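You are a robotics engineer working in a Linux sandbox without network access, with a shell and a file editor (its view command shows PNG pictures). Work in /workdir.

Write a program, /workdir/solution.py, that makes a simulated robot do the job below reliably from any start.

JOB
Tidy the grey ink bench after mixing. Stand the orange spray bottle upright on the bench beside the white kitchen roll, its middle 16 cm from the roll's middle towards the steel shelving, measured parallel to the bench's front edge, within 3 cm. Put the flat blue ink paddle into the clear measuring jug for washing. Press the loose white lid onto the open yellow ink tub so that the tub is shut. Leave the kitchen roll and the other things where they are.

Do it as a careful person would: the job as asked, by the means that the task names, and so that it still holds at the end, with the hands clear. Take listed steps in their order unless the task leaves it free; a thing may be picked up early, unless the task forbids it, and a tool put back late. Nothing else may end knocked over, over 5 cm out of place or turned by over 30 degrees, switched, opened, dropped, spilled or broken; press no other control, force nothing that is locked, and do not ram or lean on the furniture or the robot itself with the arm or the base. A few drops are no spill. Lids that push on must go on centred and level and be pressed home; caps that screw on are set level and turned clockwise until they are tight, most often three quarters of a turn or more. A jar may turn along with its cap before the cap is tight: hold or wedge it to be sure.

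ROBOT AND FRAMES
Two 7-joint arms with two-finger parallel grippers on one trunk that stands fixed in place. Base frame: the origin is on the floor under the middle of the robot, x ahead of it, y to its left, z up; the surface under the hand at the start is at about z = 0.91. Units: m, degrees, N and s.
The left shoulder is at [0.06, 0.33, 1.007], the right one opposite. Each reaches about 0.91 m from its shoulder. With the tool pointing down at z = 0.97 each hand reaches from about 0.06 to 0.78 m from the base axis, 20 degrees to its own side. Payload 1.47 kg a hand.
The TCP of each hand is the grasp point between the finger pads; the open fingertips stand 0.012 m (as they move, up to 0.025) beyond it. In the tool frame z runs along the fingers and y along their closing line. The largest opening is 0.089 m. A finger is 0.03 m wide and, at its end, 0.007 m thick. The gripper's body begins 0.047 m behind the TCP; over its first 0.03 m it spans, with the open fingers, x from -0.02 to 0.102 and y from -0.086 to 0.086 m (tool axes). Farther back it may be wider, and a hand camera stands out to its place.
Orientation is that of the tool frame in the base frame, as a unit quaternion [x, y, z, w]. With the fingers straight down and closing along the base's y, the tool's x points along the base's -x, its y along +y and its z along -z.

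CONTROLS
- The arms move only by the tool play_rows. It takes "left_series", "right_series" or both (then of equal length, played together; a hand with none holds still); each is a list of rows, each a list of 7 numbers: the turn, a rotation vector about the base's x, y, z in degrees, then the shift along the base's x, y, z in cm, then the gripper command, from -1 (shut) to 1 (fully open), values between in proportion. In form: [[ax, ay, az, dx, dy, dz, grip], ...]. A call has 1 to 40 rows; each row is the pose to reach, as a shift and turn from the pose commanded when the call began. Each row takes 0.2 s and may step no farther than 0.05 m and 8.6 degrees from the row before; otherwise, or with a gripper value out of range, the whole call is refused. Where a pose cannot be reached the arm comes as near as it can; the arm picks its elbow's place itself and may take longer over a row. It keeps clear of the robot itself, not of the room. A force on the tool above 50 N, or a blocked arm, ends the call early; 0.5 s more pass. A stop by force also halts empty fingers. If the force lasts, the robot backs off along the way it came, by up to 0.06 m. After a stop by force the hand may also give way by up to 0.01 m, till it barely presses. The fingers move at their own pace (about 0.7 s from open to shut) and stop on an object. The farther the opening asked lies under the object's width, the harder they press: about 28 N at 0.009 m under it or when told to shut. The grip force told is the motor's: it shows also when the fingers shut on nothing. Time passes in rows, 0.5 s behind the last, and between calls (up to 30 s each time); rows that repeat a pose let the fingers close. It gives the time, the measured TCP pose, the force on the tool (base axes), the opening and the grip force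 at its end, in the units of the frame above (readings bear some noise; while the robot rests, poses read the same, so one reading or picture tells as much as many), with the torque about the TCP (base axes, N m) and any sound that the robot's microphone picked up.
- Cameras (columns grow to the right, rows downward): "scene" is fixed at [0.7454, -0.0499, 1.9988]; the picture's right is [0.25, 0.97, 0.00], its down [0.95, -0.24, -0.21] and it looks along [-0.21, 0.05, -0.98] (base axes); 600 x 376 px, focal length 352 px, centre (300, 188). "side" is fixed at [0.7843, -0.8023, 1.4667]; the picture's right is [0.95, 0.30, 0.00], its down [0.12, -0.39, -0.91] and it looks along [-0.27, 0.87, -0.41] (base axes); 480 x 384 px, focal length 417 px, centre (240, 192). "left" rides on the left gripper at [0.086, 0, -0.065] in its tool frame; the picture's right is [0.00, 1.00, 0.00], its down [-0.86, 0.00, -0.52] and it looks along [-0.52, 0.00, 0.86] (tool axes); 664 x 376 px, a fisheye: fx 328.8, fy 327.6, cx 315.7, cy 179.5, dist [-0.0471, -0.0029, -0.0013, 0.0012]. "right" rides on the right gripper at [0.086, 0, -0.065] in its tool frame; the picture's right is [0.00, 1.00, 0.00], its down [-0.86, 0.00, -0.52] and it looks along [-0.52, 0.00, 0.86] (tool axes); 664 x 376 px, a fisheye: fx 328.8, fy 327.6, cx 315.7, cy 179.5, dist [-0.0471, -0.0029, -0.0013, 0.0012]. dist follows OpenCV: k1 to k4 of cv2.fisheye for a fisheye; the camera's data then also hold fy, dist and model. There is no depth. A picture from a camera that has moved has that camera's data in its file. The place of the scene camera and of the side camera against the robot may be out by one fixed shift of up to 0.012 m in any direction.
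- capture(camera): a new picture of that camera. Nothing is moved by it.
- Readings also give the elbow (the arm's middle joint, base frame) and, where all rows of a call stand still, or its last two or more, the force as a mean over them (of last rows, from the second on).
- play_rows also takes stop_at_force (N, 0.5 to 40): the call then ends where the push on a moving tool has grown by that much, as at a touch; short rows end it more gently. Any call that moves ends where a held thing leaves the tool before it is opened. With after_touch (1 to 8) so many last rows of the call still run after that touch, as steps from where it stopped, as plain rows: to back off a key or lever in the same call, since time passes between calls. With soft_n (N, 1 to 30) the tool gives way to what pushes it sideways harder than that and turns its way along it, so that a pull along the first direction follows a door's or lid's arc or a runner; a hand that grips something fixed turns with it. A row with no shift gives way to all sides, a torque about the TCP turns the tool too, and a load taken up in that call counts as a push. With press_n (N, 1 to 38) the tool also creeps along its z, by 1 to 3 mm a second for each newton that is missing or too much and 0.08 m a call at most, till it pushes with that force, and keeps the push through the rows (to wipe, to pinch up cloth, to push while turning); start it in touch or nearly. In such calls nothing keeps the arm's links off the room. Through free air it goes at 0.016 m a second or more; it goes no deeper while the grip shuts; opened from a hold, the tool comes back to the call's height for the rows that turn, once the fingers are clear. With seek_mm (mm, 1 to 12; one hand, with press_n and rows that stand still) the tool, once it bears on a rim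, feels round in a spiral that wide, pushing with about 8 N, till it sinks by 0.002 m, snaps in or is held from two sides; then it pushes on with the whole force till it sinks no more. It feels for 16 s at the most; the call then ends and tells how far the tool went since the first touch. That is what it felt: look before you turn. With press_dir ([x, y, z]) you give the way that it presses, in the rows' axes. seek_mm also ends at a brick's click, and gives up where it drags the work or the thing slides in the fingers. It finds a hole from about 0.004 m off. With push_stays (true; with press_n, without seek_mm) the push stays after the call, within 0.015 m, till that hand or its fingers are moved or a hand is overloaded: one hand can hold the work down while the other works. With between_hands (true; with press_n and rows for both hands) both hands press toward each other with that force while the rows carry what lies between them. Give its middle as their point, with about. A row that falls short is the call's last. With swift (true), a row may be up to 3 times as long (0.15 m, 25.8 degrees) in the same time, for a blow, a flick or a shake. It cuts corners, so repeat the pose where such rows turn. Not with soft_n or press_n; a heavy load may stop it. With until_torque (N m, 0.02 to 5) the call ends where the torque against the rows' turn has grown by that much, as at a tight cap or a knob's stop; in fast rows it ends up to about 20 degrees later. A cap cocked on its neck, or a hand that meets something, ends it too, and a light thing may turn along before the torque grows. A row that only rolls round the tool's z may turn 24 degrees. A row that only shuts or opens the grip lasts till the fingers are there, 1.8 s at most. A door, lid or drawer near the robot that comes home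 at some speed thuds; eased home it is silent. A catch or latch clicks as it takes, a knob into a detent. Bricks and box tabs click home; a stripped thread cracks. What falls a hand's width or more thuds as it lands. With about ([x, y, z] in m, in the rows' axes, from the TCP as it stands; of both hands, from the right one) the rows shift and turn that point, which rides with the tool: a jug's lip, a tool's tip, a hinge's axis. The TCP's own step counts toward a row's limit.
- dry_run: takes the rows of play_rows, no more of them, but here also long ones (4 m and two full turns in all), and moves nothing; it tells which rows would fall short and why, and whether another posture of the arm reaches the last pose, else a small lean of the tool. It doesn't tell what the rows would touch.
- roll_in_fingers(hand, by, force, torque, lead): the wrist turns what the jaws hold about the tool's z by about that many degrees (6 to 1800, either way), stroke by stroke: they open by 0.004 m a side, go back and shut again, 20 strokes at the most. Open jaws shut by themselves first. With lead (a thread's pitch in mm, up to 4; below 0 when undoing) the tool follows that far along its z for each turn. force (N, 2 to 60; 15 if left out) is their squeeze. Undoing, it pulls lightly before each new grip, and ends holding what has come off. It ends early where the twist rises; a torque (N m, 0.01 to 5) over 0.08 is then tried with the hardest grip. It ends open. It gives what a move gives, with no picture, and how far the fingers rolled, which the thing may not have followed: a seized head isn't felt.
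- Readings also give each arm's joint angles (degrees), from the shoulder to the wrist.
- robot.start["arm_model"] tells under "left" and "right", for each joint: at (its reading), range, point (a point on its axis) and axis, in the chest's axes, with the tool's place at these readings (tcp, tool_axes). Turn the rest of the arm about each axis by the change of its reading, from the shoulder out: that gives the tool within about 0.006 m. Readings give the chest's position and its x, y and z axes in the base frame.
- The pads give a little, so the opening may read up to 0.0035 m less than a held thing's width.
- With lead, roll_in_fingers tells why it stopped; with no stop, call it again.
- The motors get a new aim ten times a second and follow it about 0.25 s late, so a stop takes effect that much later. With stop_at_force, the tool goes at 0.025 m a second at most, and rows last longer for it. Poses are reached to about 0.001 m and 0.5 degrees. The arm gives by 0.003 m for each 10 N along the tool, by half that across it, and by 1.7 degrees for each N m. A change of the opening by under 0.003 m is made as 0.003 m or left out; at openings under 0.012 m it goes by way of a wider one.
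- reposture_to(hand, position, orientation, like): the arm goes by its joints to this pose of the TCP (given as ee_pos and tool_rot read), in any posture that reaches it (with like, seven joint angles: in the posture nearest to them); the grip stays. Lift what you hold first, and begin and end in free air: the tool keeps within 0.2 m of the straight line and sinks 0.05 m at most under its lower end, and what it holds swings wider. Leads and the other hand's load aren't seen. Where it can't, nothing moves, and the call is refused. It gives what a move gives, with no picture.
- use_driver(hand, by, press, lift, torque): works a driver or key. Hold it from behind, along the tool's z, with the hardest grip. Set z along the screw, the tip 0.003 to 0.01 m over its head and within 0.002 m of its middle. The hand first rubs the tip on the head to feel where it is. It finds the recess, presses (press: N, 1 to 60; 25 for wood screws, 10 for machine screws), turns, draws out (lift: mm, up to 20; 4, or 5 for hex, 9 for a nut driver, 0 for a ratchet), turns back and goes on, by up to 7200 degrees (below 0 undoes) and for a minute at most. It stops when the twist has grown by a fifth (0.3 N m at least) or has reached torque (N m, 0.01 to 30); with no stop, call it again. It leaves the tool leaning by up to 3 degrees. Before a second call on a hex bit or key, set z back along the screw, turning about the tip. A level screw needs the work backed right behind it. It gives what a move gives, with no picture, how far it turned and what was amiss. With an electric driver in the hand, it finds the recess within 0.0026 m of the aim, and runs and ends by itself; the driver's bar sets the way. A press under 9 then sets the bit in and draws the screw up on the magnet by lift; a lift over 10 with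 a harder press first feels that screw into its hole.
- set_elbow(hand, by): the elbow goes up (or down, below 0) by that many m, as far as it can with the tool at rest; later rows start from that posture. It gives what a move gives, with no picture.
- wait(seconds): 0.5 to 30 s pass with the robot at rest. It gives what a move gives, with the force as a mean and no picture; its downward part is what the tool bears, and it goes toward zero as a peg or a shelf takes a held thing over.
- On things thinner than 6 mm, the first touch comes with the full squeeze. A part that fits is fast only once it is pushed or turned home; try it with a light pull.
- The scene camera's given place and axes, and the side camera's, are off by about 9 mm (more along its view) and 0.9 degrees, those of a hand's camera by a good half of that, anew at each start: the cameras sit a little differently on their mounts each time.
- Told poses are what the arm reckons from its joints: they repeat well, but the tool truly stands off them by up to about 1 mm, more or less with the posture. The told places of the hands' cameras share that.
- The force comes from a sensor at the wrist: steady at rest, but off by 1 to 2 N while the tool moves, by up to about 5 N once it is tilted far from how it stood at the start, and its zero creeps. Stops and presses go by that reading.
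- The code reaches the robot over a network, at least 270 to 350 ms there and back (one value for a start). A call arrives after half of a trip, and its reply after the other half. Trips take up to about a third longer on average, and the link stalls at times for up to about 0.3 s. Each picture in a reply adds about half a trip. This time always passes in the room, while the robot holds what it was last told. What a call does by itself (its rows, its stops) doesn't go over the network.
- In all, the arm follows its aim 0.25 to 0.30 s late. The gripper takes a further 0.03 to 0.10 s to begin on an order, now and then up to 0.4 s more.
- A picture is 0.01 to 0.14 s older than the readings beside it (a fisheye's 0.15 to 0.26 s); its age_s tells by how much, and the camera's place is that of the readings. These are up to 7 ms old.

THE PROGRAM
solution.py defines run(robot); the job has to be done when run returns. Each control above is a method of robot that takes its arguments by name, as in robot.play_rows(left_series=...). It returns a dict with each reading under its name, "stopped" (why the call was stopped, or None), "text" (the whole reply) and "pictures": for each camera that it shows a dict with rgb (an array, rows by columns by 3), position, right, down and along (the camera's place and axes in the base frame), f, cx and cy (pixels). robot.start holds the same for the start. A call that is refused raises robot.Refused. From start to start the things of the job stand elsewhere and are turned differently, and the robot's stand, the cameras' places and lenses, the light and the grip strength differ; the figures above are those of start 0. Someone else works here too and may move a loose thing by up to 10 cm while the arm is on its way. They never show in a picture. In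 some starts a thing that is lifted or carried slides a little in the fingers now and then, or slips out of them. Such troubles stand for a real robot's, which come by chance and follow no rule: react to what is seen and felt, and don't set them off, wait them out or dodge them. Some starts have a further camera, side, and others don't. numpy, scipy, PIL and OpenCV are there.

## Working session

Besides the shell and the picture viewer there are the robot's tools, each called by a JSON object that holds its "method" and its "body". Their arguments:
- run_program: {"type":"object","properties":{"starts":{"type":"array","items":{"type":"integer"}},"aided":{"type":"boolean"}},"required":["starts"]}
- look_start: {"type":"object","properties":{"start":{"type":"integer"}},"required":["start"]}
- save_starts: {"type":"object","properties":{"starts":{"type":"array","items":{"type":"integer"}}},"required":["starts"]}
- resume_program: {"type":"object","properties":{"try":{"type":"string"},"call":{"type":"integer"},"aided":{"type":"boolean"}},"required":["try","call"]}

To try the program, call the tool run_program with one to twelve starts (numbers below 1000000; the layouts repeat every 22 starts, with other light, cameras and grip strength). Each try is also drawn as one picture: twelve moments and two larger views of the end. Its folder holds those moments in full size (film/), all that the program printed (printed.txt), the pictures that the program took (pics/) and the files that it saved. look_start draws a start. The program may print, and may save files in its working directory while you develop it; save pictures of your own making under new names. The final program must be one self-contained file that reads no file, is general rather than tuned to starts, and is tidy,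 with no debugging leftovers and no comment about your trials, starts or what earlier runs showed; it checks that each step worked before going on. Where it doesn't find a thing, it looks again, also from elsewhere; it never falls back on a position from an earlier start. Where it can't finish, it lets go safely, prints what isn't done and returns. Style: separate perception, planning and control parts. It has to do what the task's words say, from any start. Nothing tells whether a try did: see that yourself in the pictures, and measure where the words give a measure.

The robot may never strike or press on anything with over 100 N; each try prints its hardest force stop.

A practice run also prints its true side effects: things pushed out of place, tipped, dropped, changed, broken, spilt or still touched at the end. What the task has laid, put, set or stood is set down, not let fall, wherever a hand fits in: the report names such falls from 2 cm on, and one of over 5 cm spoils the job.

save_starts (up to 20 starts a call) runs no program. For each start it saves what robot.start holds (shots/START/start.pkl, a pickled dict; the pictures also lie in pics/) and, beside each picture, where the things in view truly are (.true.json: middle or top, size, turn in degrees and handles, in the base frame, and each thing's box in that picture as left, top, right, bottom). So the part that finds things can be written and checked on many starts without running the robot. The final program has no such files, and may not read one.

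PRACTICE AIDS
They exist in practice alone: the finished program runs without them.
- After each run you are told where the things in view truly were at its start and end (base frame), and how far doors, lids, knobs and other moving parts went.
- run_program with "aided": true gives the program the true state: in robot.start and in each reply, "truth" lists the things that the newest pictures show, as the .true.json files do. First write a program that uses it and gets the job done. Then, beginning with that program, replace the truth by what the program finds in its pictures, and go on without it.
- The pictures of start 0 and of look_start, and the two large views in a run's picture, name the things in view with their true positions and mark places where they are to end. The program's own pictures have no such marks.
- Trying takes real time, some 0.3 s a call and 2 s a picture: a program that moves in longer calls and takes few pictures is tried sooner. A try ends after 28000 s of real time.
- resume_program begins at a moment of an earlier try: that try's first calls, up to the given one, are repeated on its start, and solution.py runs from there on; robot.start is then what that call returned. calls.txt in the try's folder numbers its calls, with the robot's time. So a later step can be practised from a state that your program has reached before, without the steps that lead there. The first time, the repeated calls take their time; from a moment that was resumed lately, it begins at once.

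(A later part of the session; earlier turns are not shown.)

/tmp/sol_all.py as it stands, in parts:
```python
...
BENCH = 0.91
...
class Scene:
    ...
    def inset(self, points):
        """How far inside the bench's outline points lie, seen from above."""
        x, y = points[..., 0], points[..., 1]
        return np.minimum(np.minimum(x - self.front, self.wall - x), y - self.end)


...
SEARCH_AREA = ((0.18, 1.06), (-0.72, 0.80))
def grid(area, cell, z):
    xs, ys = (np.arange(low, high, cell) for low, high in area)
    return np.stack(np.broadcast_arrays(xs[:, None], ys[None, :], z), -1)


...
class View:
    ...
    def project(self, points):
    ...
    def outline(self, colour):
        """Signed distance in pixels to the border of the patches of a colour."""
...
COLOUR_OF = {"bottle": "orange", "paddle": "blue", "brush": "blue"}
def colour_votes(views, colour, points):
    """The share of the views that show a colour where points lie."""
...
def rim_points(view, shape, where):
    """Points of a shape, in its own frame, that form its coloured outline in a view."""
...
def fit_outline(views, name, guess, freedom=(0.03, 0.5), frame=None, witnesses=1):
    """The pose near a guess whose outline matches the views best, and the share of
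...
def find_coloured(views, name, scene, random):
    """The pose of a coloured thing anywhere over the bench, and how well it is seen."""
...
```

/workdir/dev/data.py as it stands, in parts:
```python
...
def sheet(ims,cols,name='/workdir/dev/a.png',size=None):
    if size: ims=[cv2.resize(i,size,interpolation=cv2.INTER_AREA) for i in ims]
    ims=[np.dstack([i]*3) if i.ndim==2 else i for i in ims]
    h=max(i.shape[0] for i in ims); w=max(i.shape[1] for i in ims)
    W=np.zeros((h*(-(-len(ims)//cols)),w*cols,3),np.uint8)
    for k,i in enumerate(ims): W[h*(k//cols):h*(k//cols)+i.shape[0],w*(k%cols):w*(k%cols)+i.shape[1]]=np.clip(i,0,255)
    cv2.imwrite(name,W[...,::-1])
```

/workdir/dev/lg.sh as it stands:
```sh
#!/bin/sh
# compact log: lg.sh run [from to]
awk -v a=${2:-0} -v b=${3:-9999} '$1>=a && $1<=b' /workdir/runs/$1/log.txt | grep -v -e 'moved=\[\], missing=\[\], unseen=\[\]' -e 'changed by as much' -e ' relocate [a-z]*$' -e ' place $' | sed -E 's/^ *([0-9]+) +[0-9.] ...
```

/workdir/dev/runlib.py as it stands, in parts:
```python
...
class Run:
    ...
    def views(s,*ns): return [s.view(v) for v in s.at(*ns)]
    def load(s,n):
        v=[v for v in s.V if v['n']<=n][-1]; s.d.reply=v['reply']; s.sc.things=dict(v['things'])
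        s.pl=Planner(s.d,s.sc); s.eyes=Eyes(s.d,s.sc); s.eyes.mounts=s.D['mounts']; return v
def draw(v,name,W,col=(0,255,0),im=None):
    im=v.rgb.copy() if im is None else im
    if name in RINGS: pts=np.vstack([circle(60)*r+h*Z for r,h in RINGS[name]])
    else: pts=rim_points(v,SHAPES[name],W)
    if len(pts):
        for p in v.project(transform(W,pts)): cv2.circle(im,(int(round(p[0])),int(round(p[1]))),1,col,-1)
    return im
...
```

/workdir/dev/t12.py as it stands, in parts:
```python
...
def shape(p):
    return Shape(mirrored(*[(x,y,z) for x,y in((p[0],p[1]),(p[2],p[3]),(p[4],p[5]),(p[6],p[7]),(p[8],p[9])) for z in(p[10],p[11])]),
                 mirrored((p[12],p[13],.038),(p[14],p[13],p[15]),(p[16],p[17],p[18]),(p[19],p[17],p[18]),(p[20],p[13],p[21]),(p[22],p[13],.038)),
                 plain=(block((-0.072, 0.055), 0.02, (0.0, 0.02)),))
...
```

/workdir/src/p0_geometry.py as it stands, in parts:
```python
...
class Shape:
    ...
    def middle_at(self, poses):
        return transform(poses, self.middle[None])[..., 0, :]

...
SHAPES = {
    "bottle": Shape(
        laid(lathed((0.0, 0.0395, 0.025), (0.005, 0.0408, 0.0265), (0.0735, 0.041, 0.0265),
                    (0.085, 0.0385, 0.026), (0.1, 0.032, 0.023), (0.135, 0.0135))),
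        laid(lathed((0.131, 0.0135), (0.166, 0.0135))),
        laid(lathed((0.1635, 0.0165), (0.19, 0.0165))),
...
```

View /workdir/dev/a.png

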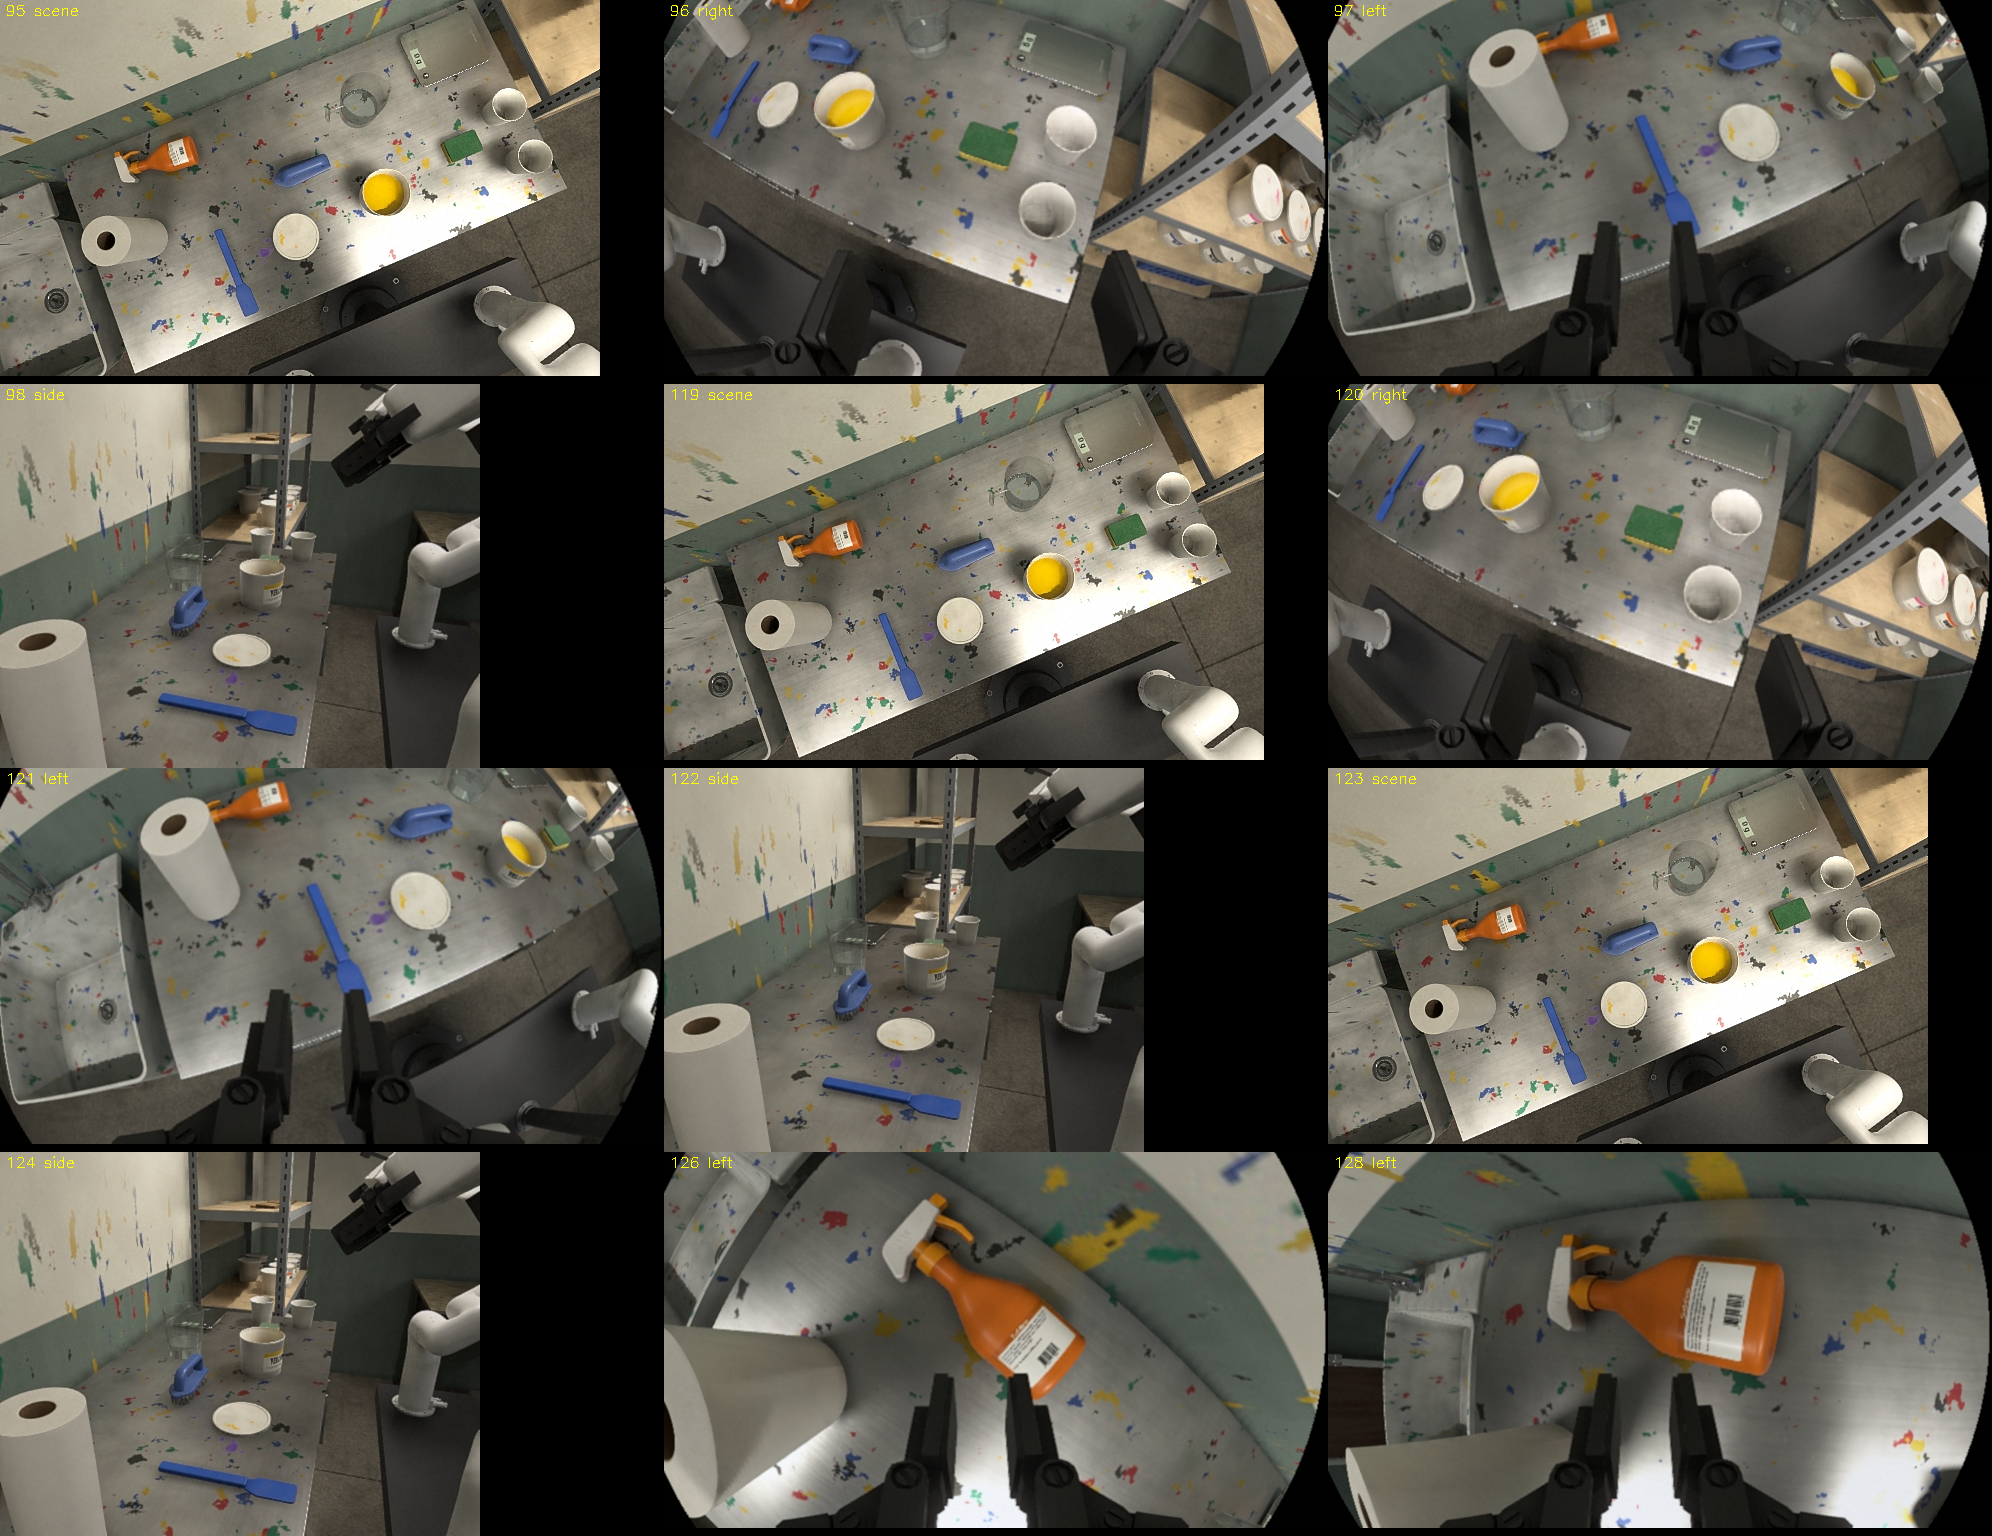

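```bash
cd /workdir/dev; cat t15.py; cat > t20.py <<'E'
from runlib import *
import sys
r,ns=sys.argv[1].split(':'); r=Run(r); ns=list(map(int,ns.split(',')))
v0=r.load(ns[-1]); vs=r.views(*ns)
W,c=find_coloured(vs,'bottle',r.sc,np.random.default_rng(0)); print(W[:3,3],c)
ims=[]
for v in vs:
    o=v.outline('orange'); im=v.rgb.copy(); im[np.abs(o)<0.6]=(255,0,255)
    im=draw(v,'bottle',W,im=im); p=v.project(SHAPES['bottle'].middle_at(W)).astype(int)
    x,y=np.clip(p[0]-90,0,im.shape[1]-180),np.clip(p[1]-70,0,im.shape[0]-140)
    print(v.n,v.camera,len(rim_points(v,SHAPES['bottle'],W)),fit_outline([v],'bottle',W,(0.001,0.01))[1])
    ims.append(cv2.resize(im[y:y+140,x:x+180],None,fx=4,fy=4,interpolation=cv2.INTER_NEAREST))
sheet(ims,2)
E
python t20.py 044_start101:95,96,97,98; sed -n 1,400p ../src/p0_geometry.py | grep -n -i "bottle" 
```

```text
from far2 import *
ims=[]
for a in sys.argv[1:]:
  name,ns=a.split(':'); r=Run(name)
  for n in map(int,ns.split(',')):
    vs=[v for v in r.V if n-3<v['n']<=n]
    for v in vs:
        w=r.view(v); im=w.rgb.copy(); m=np.abs(w.outline('orange'))<0.8; im[m]=(0,0,255); im=draw(w,'bottle',v['things']['bottle'],im=im); im=(im*(0.6+0.4*w.clear[...,None])).astype(np.uint8); ims.append(im)
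sheet(ims,3)
[0.8294 0.3218 0.942 ] 0.6718563645332672
95 scene 141 0.9007092198581561
96 right 53 1.0
97 left 141 0.851063829787234
98 side 90 0.0
1:"""Tidy the ink bench: stand the spray bottle beside the kitchen roll, put the
170:# to its handle. The bottle's x runs from its foot to its head and its y towards the
178:PADDLE_HALF, HANDLE_WIDTH, BOTTLE_WIDTH, BOTTLE_DEPTH = 0.125, 0.022, 0.08, 0.052
181:    "bottle": Shape(
210:LYING = {"bottle": pose(0.032 * Z, about(Y, 5 * DEG)) @ FACES, "paddle": pose(0.0055 * Z) @ FACES,
212:RESTS = {**LYING, "bottle": (*LYING["bottle"], pose(axes=about(Y, -90 * DEG)))}
216:    "bottle": np.array(
```

View /workdir/dev/a.png

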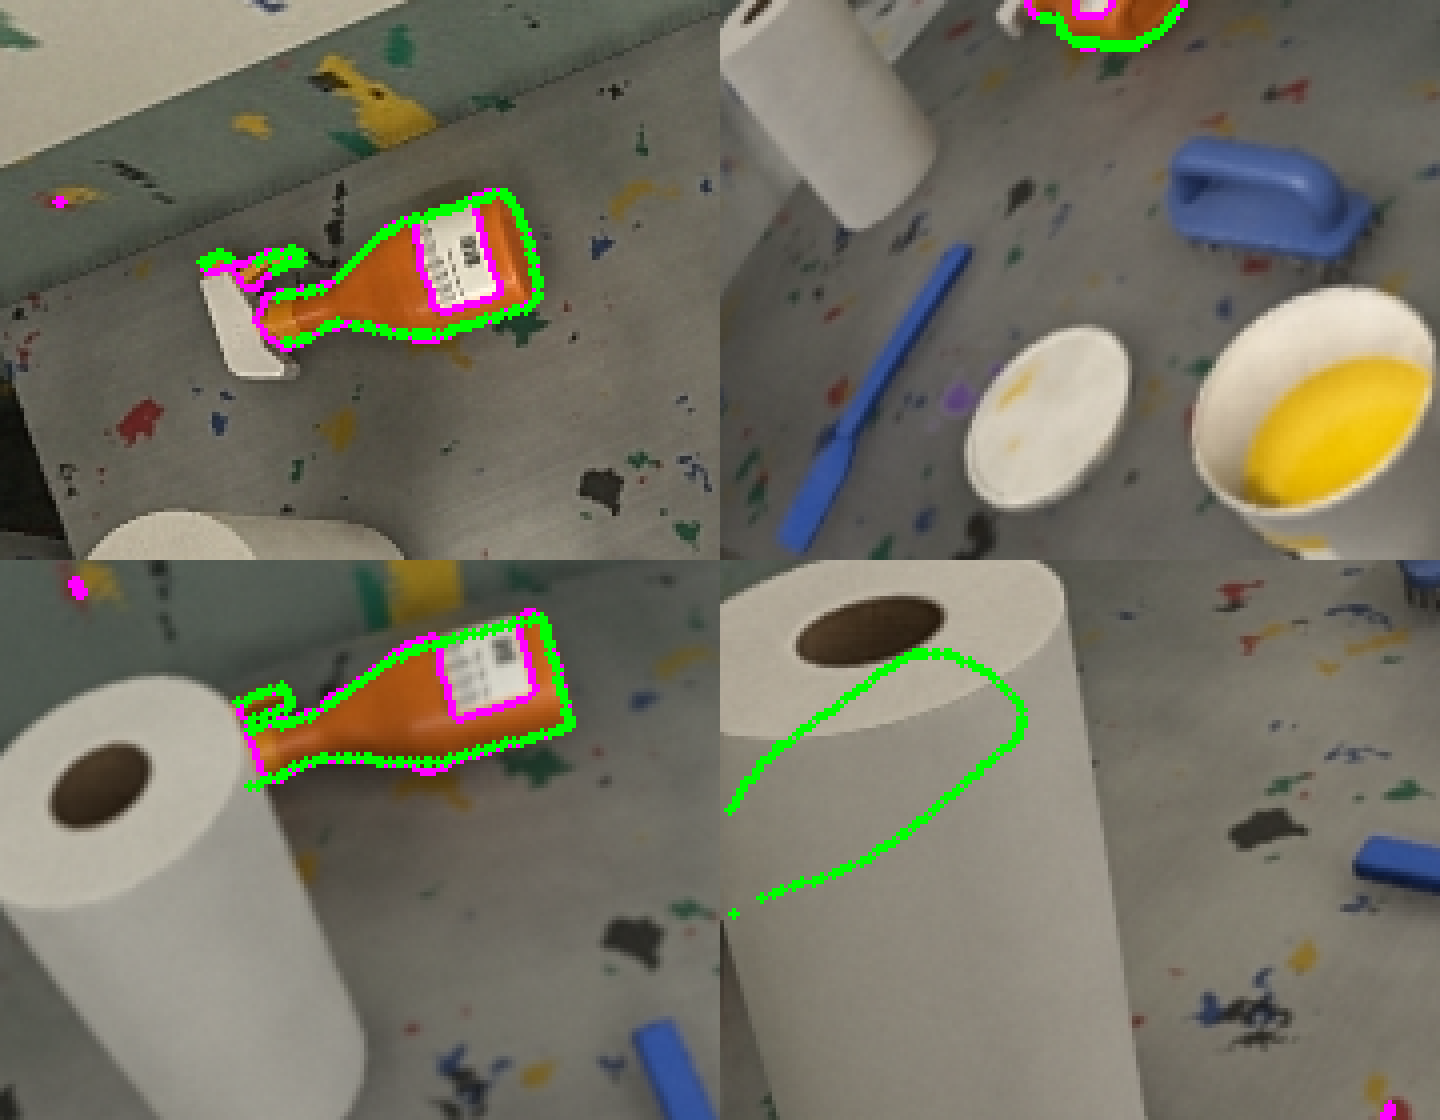

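```bash
cd /workdir; sh dev/lg.sh 044_start101 340 470 | grep -v -e ' carry ' -e ' m .* True' | cut -c1-200; cd dev;  python runlib.py 3 044_start101:391,392,393,394,397,398,401,402,405,406,409,410
```

```text
341  m bottle None 0.55 (.820 .201 .942) yaw120 el-5 err[-0.4,-3.5,0.2] 
342  grip left .0791 
346 seen bottle (.088 .008 -.031) tilt-23.9 cam+1 was (.085 .000 -.000) tilt-15.1 cam+1 cert 0.35 err[8.8,5.2,14.3] w.0791 tt 95 
346 place LOOSE
347     ! play_rows {'stopped': 'stopped in row 1 (left hand): the held thing left the tool
347     joints off by 17 left [0,47,-3,50,20,74,114] [0,45,-3,59,30,61,131]
347  place SETBACK a move was cut short: stopped in row 1 (left hand): the held thing left the tool
355 find bottle err[-4.0,-0.2,-0.8] 
366 pick bottle
366  plan left c8.7 (.085 .000 .000) tilt-15.0 cam+1 
377  grip left .0791 
381 seen bottle (.085 .000 -.002) tilt-16.5 cam+1 was (.085 .000 -.000) tilt-15.0 cam+1 cert 0.2 err[-0.5,-2.3,-0.7] w.0791 tt 95 
385  seen bottle (.084 -.000 .001) tilt-14.3 cam+1 was (.085 .000 -.002) tilt-16.5 cam+1 cert 0.85 err[-1.0,-1.2,0.2] w.0791 tt 81 
386     ! play_rows {'stopped': 'stopped in row 11 (left hand): the held thing left the tool
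386  place SETBACK a move was cut short: stopped in row 11 (left hand): the held thing left the tool
394 find bottle MISSING 
394 tour 
414 find bottle MISSING 
418 find bottle MISSING 
418 tour 
438 find bottle MISSING 
442 find bottle err[-3.6,1.1,-0.8] 
444  review Review(moved=[],missing=[bottle],unseen=[]) {bot: 0.47} 
453 pick paddle
453  plan left c16.9 (-.107 .000 .025) tilt20.0 cam-1 
459  review Review(moved=[],missing=[bottle],unseen=[]) {pad: 0.92,bru: 1.0,tub: 0.83,rol: 0.82,lid: 0.9,jug: 0.34,bot: 0.54} 
464  grip left .0220 
465     ! play_rows {'stopped': 'stopped in row 5 (left hand): the held thing left the tool
```

View /workdir/dev/a.png

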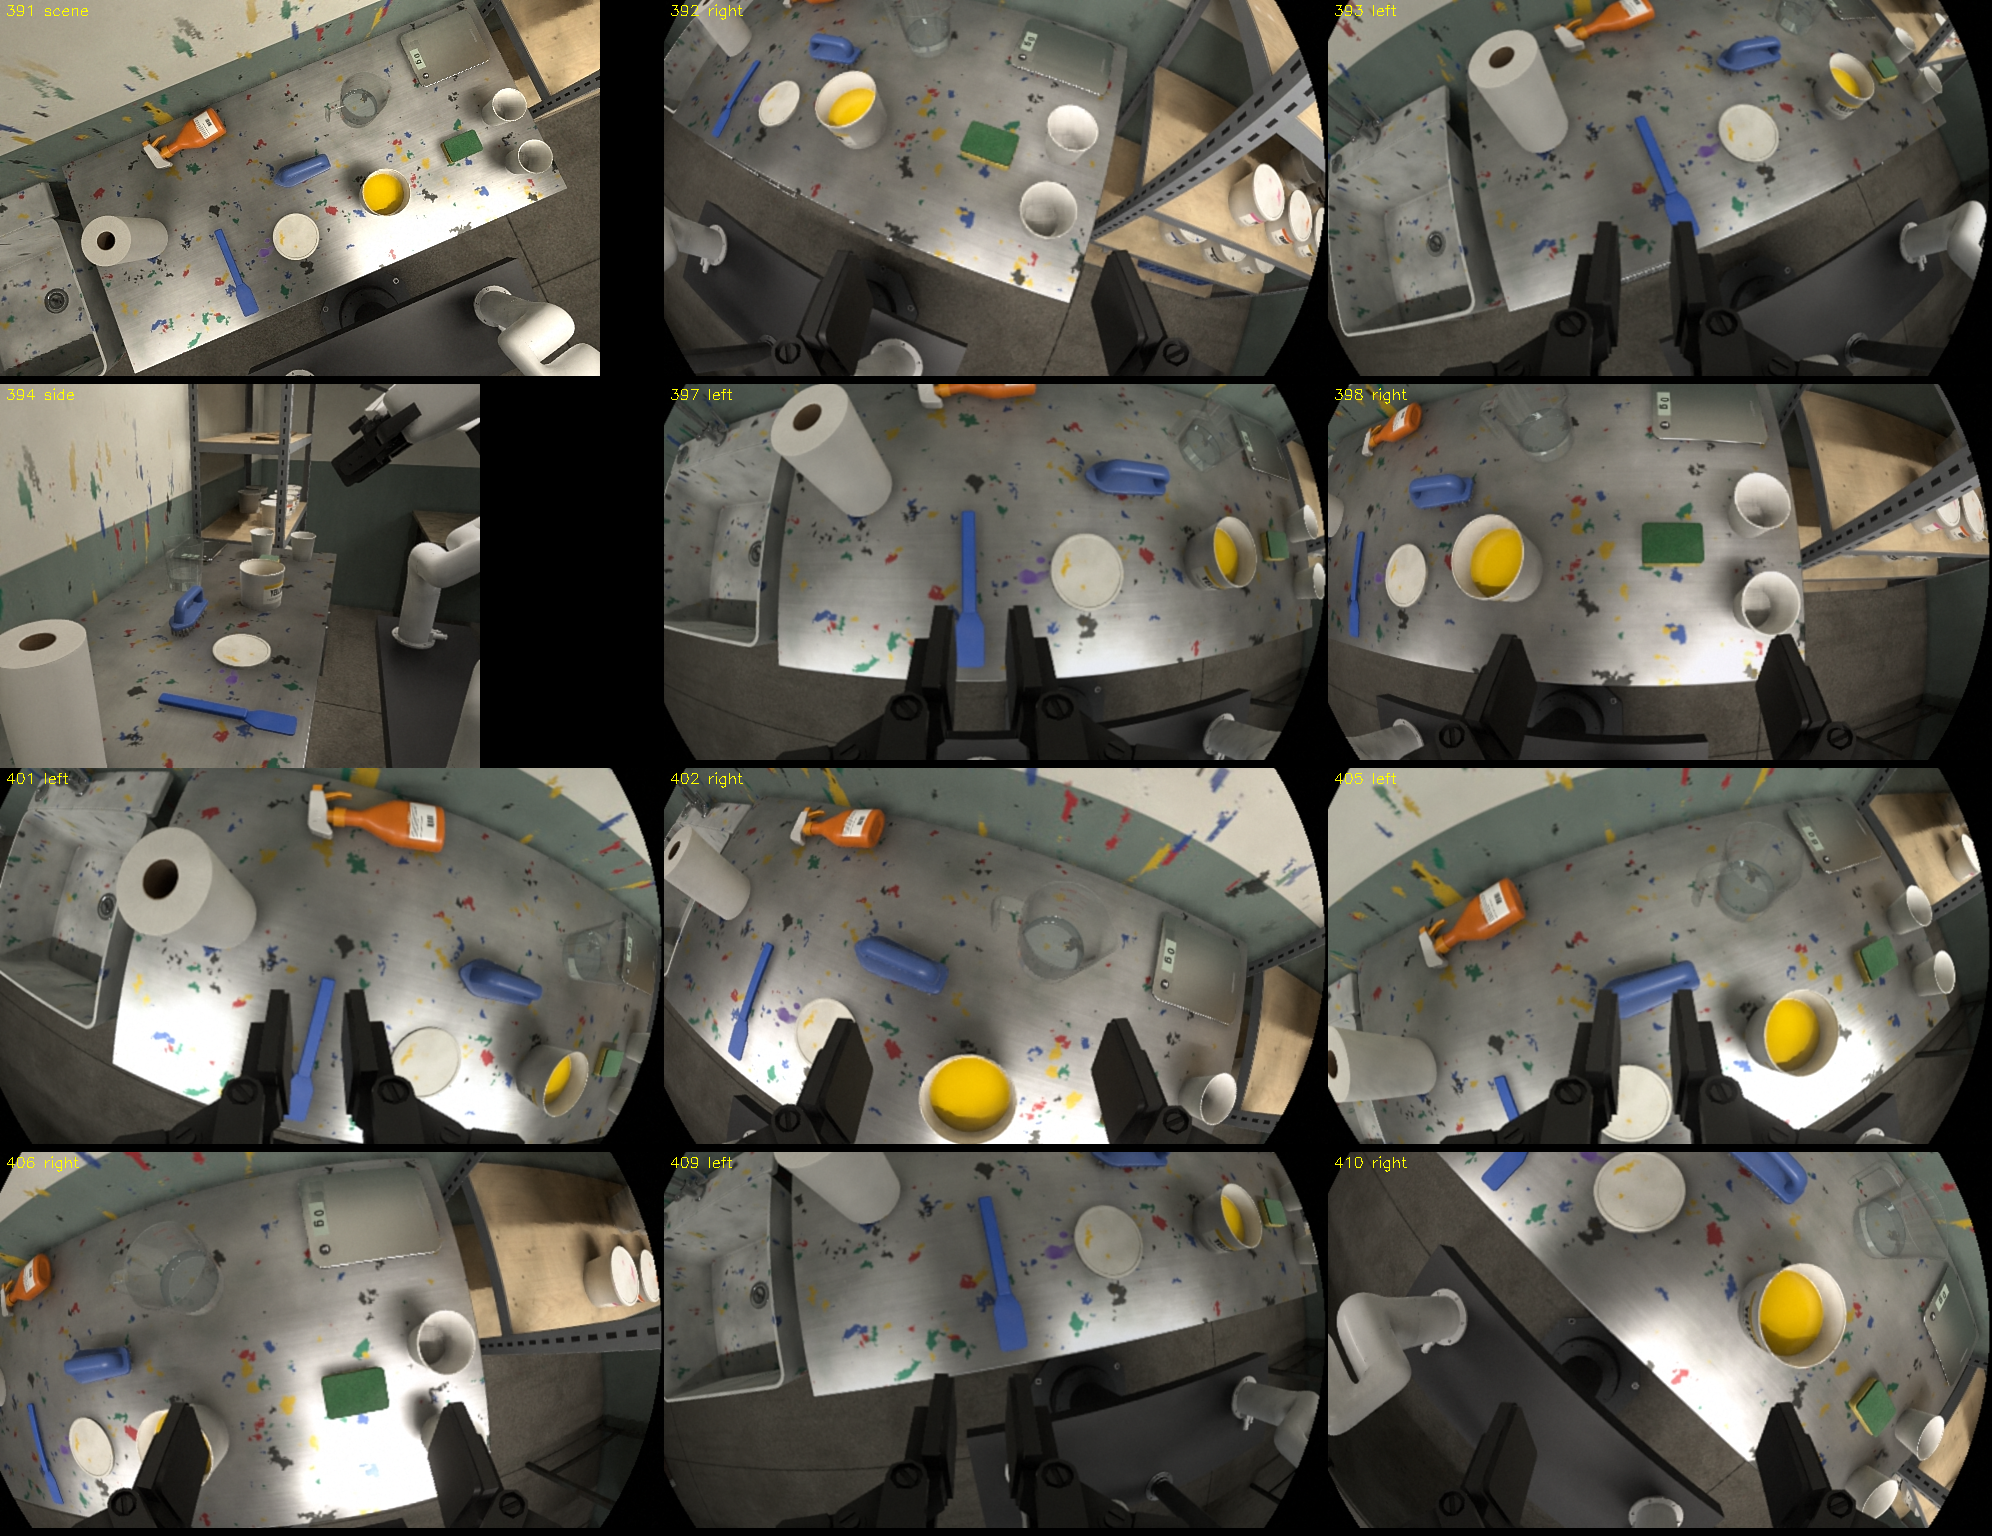

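```bash
cd /workdir/dev; cat > t21.py <<'E'
from runlib import *
import sys
r,ns=sys.argv[1].split(':'); r=Run(r); ns=list(map(int,ns.split(',')))
v0=r.load(ns[-1]); vs=r.views(*ns); print([ (v.n,v.camera) for v in vs], r.sc.front,r.sc.wall)
name='bottle'
for seed in range(8):
    random=np.random.default_rng(seed)
    cells = np.vstack([grid(SEARCH_AREA, 0.011, BENCH + height).reshape(-1, 3) for height in np.arange(0.006, 0.25, 0.02)])
    cells = cells[r.sc.inset(cells) > -0.02]
    cells = cells[colour_votes(vs, COLOUR_OF[name], cells) > 0.55]
    if seed==0: print(len(cells), cells.min(0), cells.max(0))
    W,c=find_coloured(vs,name,r.sc,random); print(seed,W[:3,3].round(3),W[:3,0].round(2),W[:3,2].round(2),c)
print([t for t in v0.get('truth',[]) if 'bottle' in str(t)])
E
python t21.py 044_start101:397,398,401,402,405,406,409,410,413,414;python t21.py 044_start101:391,392,393,394; python t21.py 044_start101:95,96,97,98
```

```text
[(397, 'left'), (398, 'right'), (401, 'left'), (402, 'right'), (405, 'left'), (406, 'right'), (409, 'left'), (410, 'right'), (413, 'scene'), (414, 'side')] 0.3270000000000001 0.9420000000000006
275 [0.796 0.215 0.916] [0.928 0.435 1.056]
0 [0.881 0.225 0.942] [-0.12  0.99 -0.09] [ 0.01 -0.09 -1.  ] 0.7838708560239637
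1 [0.879 0.411 0.922] [ 0.01 -0.99 -0.12] [-0.62  0.09 -0.78] 0.43779462645524336
2 [0.85  0.296 0.957] [ 0.38  0.78 -0.5 ] [-0.91  0.23 -0.34] 0.4378178161397622
3 [0.881 0.225 0.942] [-0.12  0.99 -0.09] [ 0.01 -0.09 -1.  ] 0.7838708554107072
4 [0.881 0.225 0.942] [-0.12  0.99 -0.09] [ 0.01 -0.09 -1.  ] 0.7838708557205992
5 [0.881 0.225 0.942] [-0.12  0.99 -0.09] [ 0.01 -0.09 -1.  ] 0.7838708568042423
6 [0.872 0.322 0.917] [-0.42 -0.33  0.85] [ 0.89 -0.35  0.3 ] 0.4170909922483931
7 [0.875 0.33  0.914] [-0.4  -0.57  0.72] [-0.92  0.28 -0.28] 0.44424581586870193
['bottle']
[(391, 'scene'), (392, 'right'), (393, 'left'), (394, 'side')] 0.3270000000000001 0.9420000000000006
180 [0.818 0.226 0.916] [0.917 0.413 1.016]
0 [0.905 0.268 0.904] [-0.6   0.63  0.49] [-0.29  0.4  -0.87] 0.5163523813157858
1 [0.878 0.405 0.929] [-0.05 -0.99 -0.13] [-0.77  0.12 -0.62] 0.40987359953241026
2 [0.88  0.226 0.942] [-0.12  0.99 -0.09] [ 0.01 -0.09 -1.  ] 0.6346703756619202
3 [0.88  0.226 0.942] [-0.12  0.99 -0.09] [ 0.01 -0.09 -1.  ] 0.6346703355508297
4 [0.88  0.226 0.942] [-0.12  0.99 -0.09] [ 0.01 -0.09 -1.  ] 0.632971916851313
5 [0.88  0.226 0.942] [-0.12  0.99 -0.09] [ 0.01 -0.09 -1.  ] 0.6346663143604292
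6 [0.905 0.268 0.904] [-0.6   0.63  0.5 ] [-0.3   0.4  -0.87] 0.518419344181977
7 [0.88  0.226 0.942] [-0.12  0.99 -0.09] [ 0.01 -0.09 -1.  ] 0.6346703348657552
['bottle']
[(95, 'scene'), (96, 'right'), (97, 'left'), (98, 'side')] 0.3270000000000001 0.9420000000000006
200 [0.774 0.325 0.916] [0.895 0.49  1.136]
0 [0.829 0.322 0.942] [ 0.13  0.99 -0.09] [-0.01 -0.09 -1.  ] 0.6718563645332672
1 [0.859 0.485 0.935] [-0.29 -0.94  0.16] [-0.75  0.12 -0.65] 0.42625109263204214
2 [0.872 0.378 0.88 ] [-0.47  0.53  0.71] [-0.59  0.41 -0.7 ] 0.43052784972363856
3 [0.862 0.492 0.935] [-0.26 -0.96 -0.15] [ 0.75 -0.29  0.59] 0.4227606732650388
4 [0.829 0.322 0.942] [ 0.13  0.99 -0.09] [-0.01 -0.09 -1.  ] 0.6718576101114181
5 [0.825 0.322 0.939] [ 0.16  0.98 -0.07] [0.22 0.04 0.98] 0.5073487382323365
6 [0.829 0.322 0.942] [ 0.13  0.99 -0.09] [-0.01 -0.09 -1.  ] 0.6718576317423015
7 [0.829 0.322 0.942] [ 0.13  0.99 -0.09] [-0.01 -0.09 -1.  ] 0.6718576090139916
['bottle']
```

```bash
cd /workdir/dev; cat data.py | head -40; sed -n 160,260p ../src/p0_geometry.py; grep -n "truth" tail.py | head -20
```

```text
import sys,pickle,glob,time,os
import numpy as np
np.set_printoptions(precision=4,suppress=True,linewidth=190)
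def load_src(parts=None):
    g={}
    fs=sorted(glob.glob('/workdir/src/p*.py'))
    src=''.join(open(f).read() for f in fs)
    open('/tmp/sol_all.py','w').write(src)
    sys.path.insert(0,'/tmp'); import sol_all; return sol_all
S=load_src()
globals().update({k:v for k,v in vars(S).items() if not k.startswith('__')})
class R: pass
NAMES={'small spray bottle':'bottle','blue ink paddle':'paddle','measuring jug':'jug','yellow ink tub':'tub','yellow ink tub lid':'lid','kitchen roll':'roll','scrubbing brush':'brush','ink bench worktop':'bench'}
def truths(T):
    T=T.values() if isinstance(T,dict) else T
    o={NAMES[t['name']]:t for t in T if t['name'] in NAMES}
    if 'jug' in o:
        j=o['jug']; a=j['yaw']*DEG; j['axis']=np.array(j['centre'])-0.015*np.array([np.cos(a),np.sin(a),0])
    return o
def allballs(d):
    b=[d.balls(h) for h in HANDS]; return np.vstack([x[0] for x in b]),np.r_[b[0][1],b[1][1]]
def survey(folder,cal=True):
    D=pickle.load(open(folder+'/survey.pkl','rb')); r=R(); r.start=D['start']; d=Driver(r)
    mf=folder+'/mounts.pkl'; M=pickle.load(open(mf,'rb')) if cal and os.path.exists(mf) else {}
    V=[]
    for c,p in r.start['pictures'].items(): V.append(View(c,p,allballs(d),M.get(c,np.eye(4)))); V[-1].tag='start'
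    for t,c,p,st in D['log']:
        d.reply=st; V.append(View(c,p,allballs(d),M.get(c,np.eye(4)))); V[-1].tag=t
    return V,truths(D['truth'])
FOLD=sorted(glob.glob('/workdir/runs/011_*'))+[f'/workdir/runs/010_start{i}' for i in (0,1,3,4,9)]
def sheet(ims,cols,name='/workdir/dev/a.png',size=None):
    if size: ims=[cv2.resize(i,size,interpolation=cv2.INTER_AREA) for i in ims]
    ims=[np.dstack([i]*3) if i.ndim==2 else i for i in ims]
    h=max(i.shape[0] for i in ims); w=max(i.shape[1] for i in ims)
    W=np.zeros((h*(-(-len(ims)//cols)),w*cols,3),np.uint8)
    for k,i in enumerate(ims): W[h*(k//cols):h*(k//cols)+i.shape[0],w*(k%cols):w*(k%cols)+i.shape[1]]=np.clip(i,0,255)
    cv2.imwrite(name,W[...,::-1])

    def distance(self, points):
        result = norm(points - self.middle) - self.radius
        near = result < 0.08
        result[near] = np.min([(points[near] @ planes[:, :3].T + planes[:, 3]).max(1)
                               for planes in self.planes], 0)
        return result


# Round things and the brush have their origin on the bench, and the jug's x points
# to its handle. The bottle's x runs from its foot to its head and its y towards the
# trigger. The paddle's x runs from its middle to the blade and its y across it.

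TUB_RADIUS, TUB_HEIGHT, INK_LEVEL = 0.061, 0.107, 0.068
LID_RADIUS, LID_HEIGHT = 0.065, 0.0095
ROLL_RADIUS, ROLL_HEIGHT = 0.056, 0.23
LID_SEAT = TUB_HEIGHT - 0.005
JUG_RADIUS, JUG_HEIGHT, JUG_FLOOR = 0.058, 0.145, 0.006
PADDLE_HALF, HANDLE_WIDTH, BOTTLE_WIDTH, BOTTLE_DEPTH = 0.125, 0.022, 0.08, 0.052

SHAPES = {
    "bottle": Shape(
        laid(lathed((0.0, 0.0395, 0.025), (0.005, 0.0408, 0.0265), (0.0735, 0.041, 0.0265),
                    (0.085, 0.0385, 0.026), (0.1, 0.032, 0.023), (0.135, 0.0135))),
        laid(lathed((0.131, 0.0135), (0.166, 0.0135))),
        laid(lathed((0.1635, 0.0165), (0.19, 0.0165))),
        laid(block((0.039, 0.044), 0.007, (0.156, 0.195))),
        laid(block((0.046, 0.0555), 0.007, (0.206, 0.22))),
        plain=(laid(block((-0.042, 0.046), 0.015, (0.19, 0.225))),)),
    "paddle": Shape(
        block((-PADDLE_HALF, 0.04), 0.011, (-0.005, 0.005)),
        mirrored(*[(x, y, z) for x, y in ((0.04, 0.011), (0.06, 0.022), (PADDLE_HALF, 0.022))
                   for z in (-0.002, 0.002)])),
    "brush": Shape(
        mirrored(*[(x, y, z) for z in (0.025, 0.034) for x, y in (
            (-0.081, 0.014), (-0.072, 0.023), (0.039, 0.031), (0.054, 0.027), (0.08, 0.006))]),
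        mirrored((-0.074, 0.011, 0.034), (-0.068, 0.012, 0.073), (-0.052, 0.0095, 0.083),
                 (0.033, 0.0095, 0.083), (0.051, 0.012, 0.072), (0.064, 0.011, 0.034)),
        plain=(block((-0.075, 0.06), 0.026, (0.0, 0.025)),)),
    "jug": Shape(
        lathed((0.0, 0.051), (JUG_HEIGHT, JUG_RADIUS + 0.002)),
        block((-0.072, 0.102), 0.014, (0.12, JUG_HEIGHT)),
        block((0.08, 0.102), 0.014, (0.04, JUG_HEIGHT))),
    "tub": Shape(lathed((0.0, 0.055), (TUB_HEIGHT, TUB_RADIUS))),
    "lid": Shape(lathed((0.0, LID_RADIUS), (LID_HEIGHT, LID_RADIUS))),
    "roll": Shape(lathed((0.0, ROLL_RADIUS), (ROLL_HEIGHT, ROLL_RADIUS))),
}

# The poses in which things come to rest, on a bench whose top is at zero.
FACES = pose(axes=about(X, np.array([0, np.pi])))
LYING = {"bottle": pose(0.032 * Z, about(Y, 5 * DEG)) @ FACES, "paddle": pose(0.0055 * Z) @ FACES,
         "brush": FACES[:1]}
RESTS = {**LYING, "bottle": (*LYING["bottle"], pose(axes=about(Y, -90 * DEG)))}

# Balls (x, y, z, radius) that cover what a hand may carry.
LOAD_BALLS = {
    "bottle": np.array(
        [(x, y, 0, 0.028) for x in (0.02, 0.05, 0.08) for y in (-0.016, 0.016)]
        + [(0.12, 0, 0, 0.026), (0.16, 0, 0, 0.02), (0.165, 0.042, 0, 0.013)]
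        + [(0.207, y, 0, 0.021) for y in (-0.026, 0.008, 0.042)]),
    "paddle": np.array(
        [(x, 0, 0, 0.012) for x in np.arange(-0.115, 0.06, 0.03)]
        + [(x, y, 0, 0.012) for x in (0.08, 0.115) for y in (-0.012, 0.012)]),
    "brush": np.array([(x, 0, 0.03, 0.03) for x in (-0.052, -0.02, 0.02, 0.05)]),
    "lid": np.c_[circle(20) * (LID_RADIUS - 0.005) + 0.005 * Z, np.full(20, 0.006)],
}

# Balls (joint, x, y, z, radius) round the right arm's links; the left mirrors them.
LINK_BALLS = np.array([
    (0, 0, 0, -0.1, 0.06), (0, 0, 0, 0, 0.065),
    (1, 0, 0.09, 0, 0.06), (1, 0, 0.09, 0.08, 0.06), (1, 0, 0, 0.12, 0.06),
    (1, 0, 0, 0.2, 0.06), (2, 0, 0, -0.04, 0.06), (2, 0.0525, 0, 0, 0.065),
    (3, 0, -0.07, 0, 0.06), (3, -0.04, -0.07, 0.07, 0.06), (3, -0.0775, 0, 0.1, 0.055),
    (3, -0.0775, 0, 0.16, 0.055), (4, 0, -0.025, -0.135, 0.05), (4, 0, -0.055, -0.07, 0.045),
    (4, 0, -0.05, 0, 0.05), (5, 0, 0.005, 0, 0.055), (5, -0.076, 0, -0.012, 0.05),
    (5, -0.076, 0, 0.045, 0.05)])
FINGER_BALLS = 12
CAMERA_IN_TOOL = pose((0.086, 0, -0.065), axes_from((-0.52, 0, 0.86), Y))


def fingertip_reach(opening):
    """How far the fingertips stand beyond the TCP."""
    return np.interp(opening, (0, 0.022, 0.045, 0.067, OPEN),
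                     (0.0246, 0.0256, 0.024, 0.020, 0.0125))


def hand_balls(opening):
    """Balls round the gripper in the tool frame, those of the fingers first."""
    tip, half = fingertip_reach(opening), opening / 2
    balls = [(x * (0.015 - radius), y * (half + radius), tip - back, radius)
             for back, radius in ((0.004, 0.004), (0.02, 0.008), (0.04, 0.01))
             for x in (-1, 1) for y in (-1, 1)]
    for y in (-1, 1):
        balls += [(0, y * (half + 0.018), tip - 0.056, 0.017),               # knuckles
                  (0, y * (0.047 + 0.62 * half), tip - 0.078, 0.016),
                  (-0.012, y * 0.014, -0.057, 0.011), (0.012, y * 0.014, -0.057, 0.011),
                  (0, y * 0.028, -0.075, 0.027), (0, y * 0.024, -0.11, 0.033),  # body
                  (0, y * 0.018, -0.15, 0.042),
                  (-0.049, y * 0.009, -0.092, 0.012), (-0.049, y * 0.009, -0.114, 0.012)]
    balls += [(0.09, 0, -0.078, 0.026), (0.064, 0, -0.115, 0.026)]           # camera
    return np.array(balls)
13:        for t in rep.get('truth',[]) or []:
52:    _V.append(dict(n=_S['n'],camera=camera,picture={k:x for k,x in picture.items() if k!='rgb'},reply={k:x for k,x in self.driver.reply.items() if k not in('pictures','truth','arm_model','text')},truth=dict(_T),things=dict(self.scene.things)))
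```

```bash
cd /workdir/dev; sed -n 1,56p tail.py; ls ../runs | cut -c1-3 | uniq -c | tail -22 | tr '\n' ' '
```

```text
# ---- dev only ----
import time, pickle, traceback
np.set_printoptions(precision=4, suppress=True, linewidth=200)
_N={'small spray bottle':'bottle','blue ink paddle':'paddle','measuring jug':'jug','yellow ink tub':'tub','yellow ink tub lid':'lid','kitchen roll':'roll','scrubbing brush':'brush'}
_T={}; _L=open('log.txt','w'); _V=[]; _S={'n':0,'d':None,'depth':0}
def _log(*a):
    print('%3d %6.1f'%(_S['n'],_S['d'].reply['time_s'] if _S['d'] else 0),' '*_S['depth'],*a,file=_L,flush=True)
class _Spy:
    def __init__(s,r): s._r=r; s.start=r.start; s.Refused=r.Refused; s._note(r.start)
    def _note(s,rep):
        for t in rep.get('truth',[]) or []:
            if t['name'] in _N:
                n=_N[t['name']]; c=np.array(t['centre'])
                if n=='jug': a=t['yaw']*DEG; c=c-0.015*np.array([np.cos(a),np.sin(a),0])
                _T[n]=(c,t['yaw'],t['tilt'],_S['n'])
    def __getattr__(s,k):
        f=getattr(s._r,k)
        def g(**kw):
            rep=f(**kw); _S['n']+=1; s._note(rep)
            ex={q:str(v)[:150] for q,v in rep.items() if q=='heard' or 'reach' in q or (q=='stopped' and v)}
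            if ex: _log('   !',k,ex)
            return rep
        return g
def _err(n,W):
    if n not in _T: return ''
    c=transform(W,SHAPES[n].middle[None])[0]
    if n=='jug': c=place_of(W)+0.072*Z
    return 'err%s(age%d)'%(np.round((c-_T[n][0])*1e3,1).tolist(),_S['n']-_T[n][3])
def _pd(p): return '(%.3f %.3f %.3f) yaw%.0f el%.0f'%(*place_of(p),np.arctan2(p[1,0],p[0,0])/DEG,np.arcsin(np.clip(p[2,0],-1,1))/DEG)
def _gd(g): return '(%.3f %.3f %.3f) tilt%.1f cam%+d'%(*place_of(g),np.arcsin(g[0,2])/DEG,np.sign(g[0,0]))
def _wrap(cls,name,after=None,before=None):
    f=getattr(cls,name)
    def g(self,*a,**k):
        if before: _log(name,before(self,*a)); _S['depth']+=1
        t=time.process_time()
        try: r=f(self,*a,**k)
        except Setback as e:
            if before or after: _log(name,'SETBACK',e)
            raise
        finally:
            if before: _S['depth']-=1
        if after:
            o=after(self,r,*a)
            if o: _log(name,'->',o,'[%.1fs]'%(time.process_time()-t))
        return r
    setattr(cls,name,g)
_view=Eyes.view
def _v(self,camera,picture):
    v=_view(self,camera,picture); v.n=_S['n']
    _V.append(dict(n=_S['n'],camera=camera,picture={k:x for k,x in picture.items() if k!='rgb'},reply={k:x for k,x in self.driver.reply.items() if k not in('pictures','truth','arm_model','text')},truth=dict(_T),things=dict(self.scene.things)))
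    return v
Eyes.view=_v
_q=lambda d,h:np.round(d.joints(h)/DEG).astype(int).tolist()
_cert=[]
      1 023       1 024       1 025       1 026       4 027       4 028       8 029       1 030       8 031       1 032       8 033       8 034      12 035      12 036       1 037       1 038       1 039       1 040       1 041       1 042       1 043      12 044 
```

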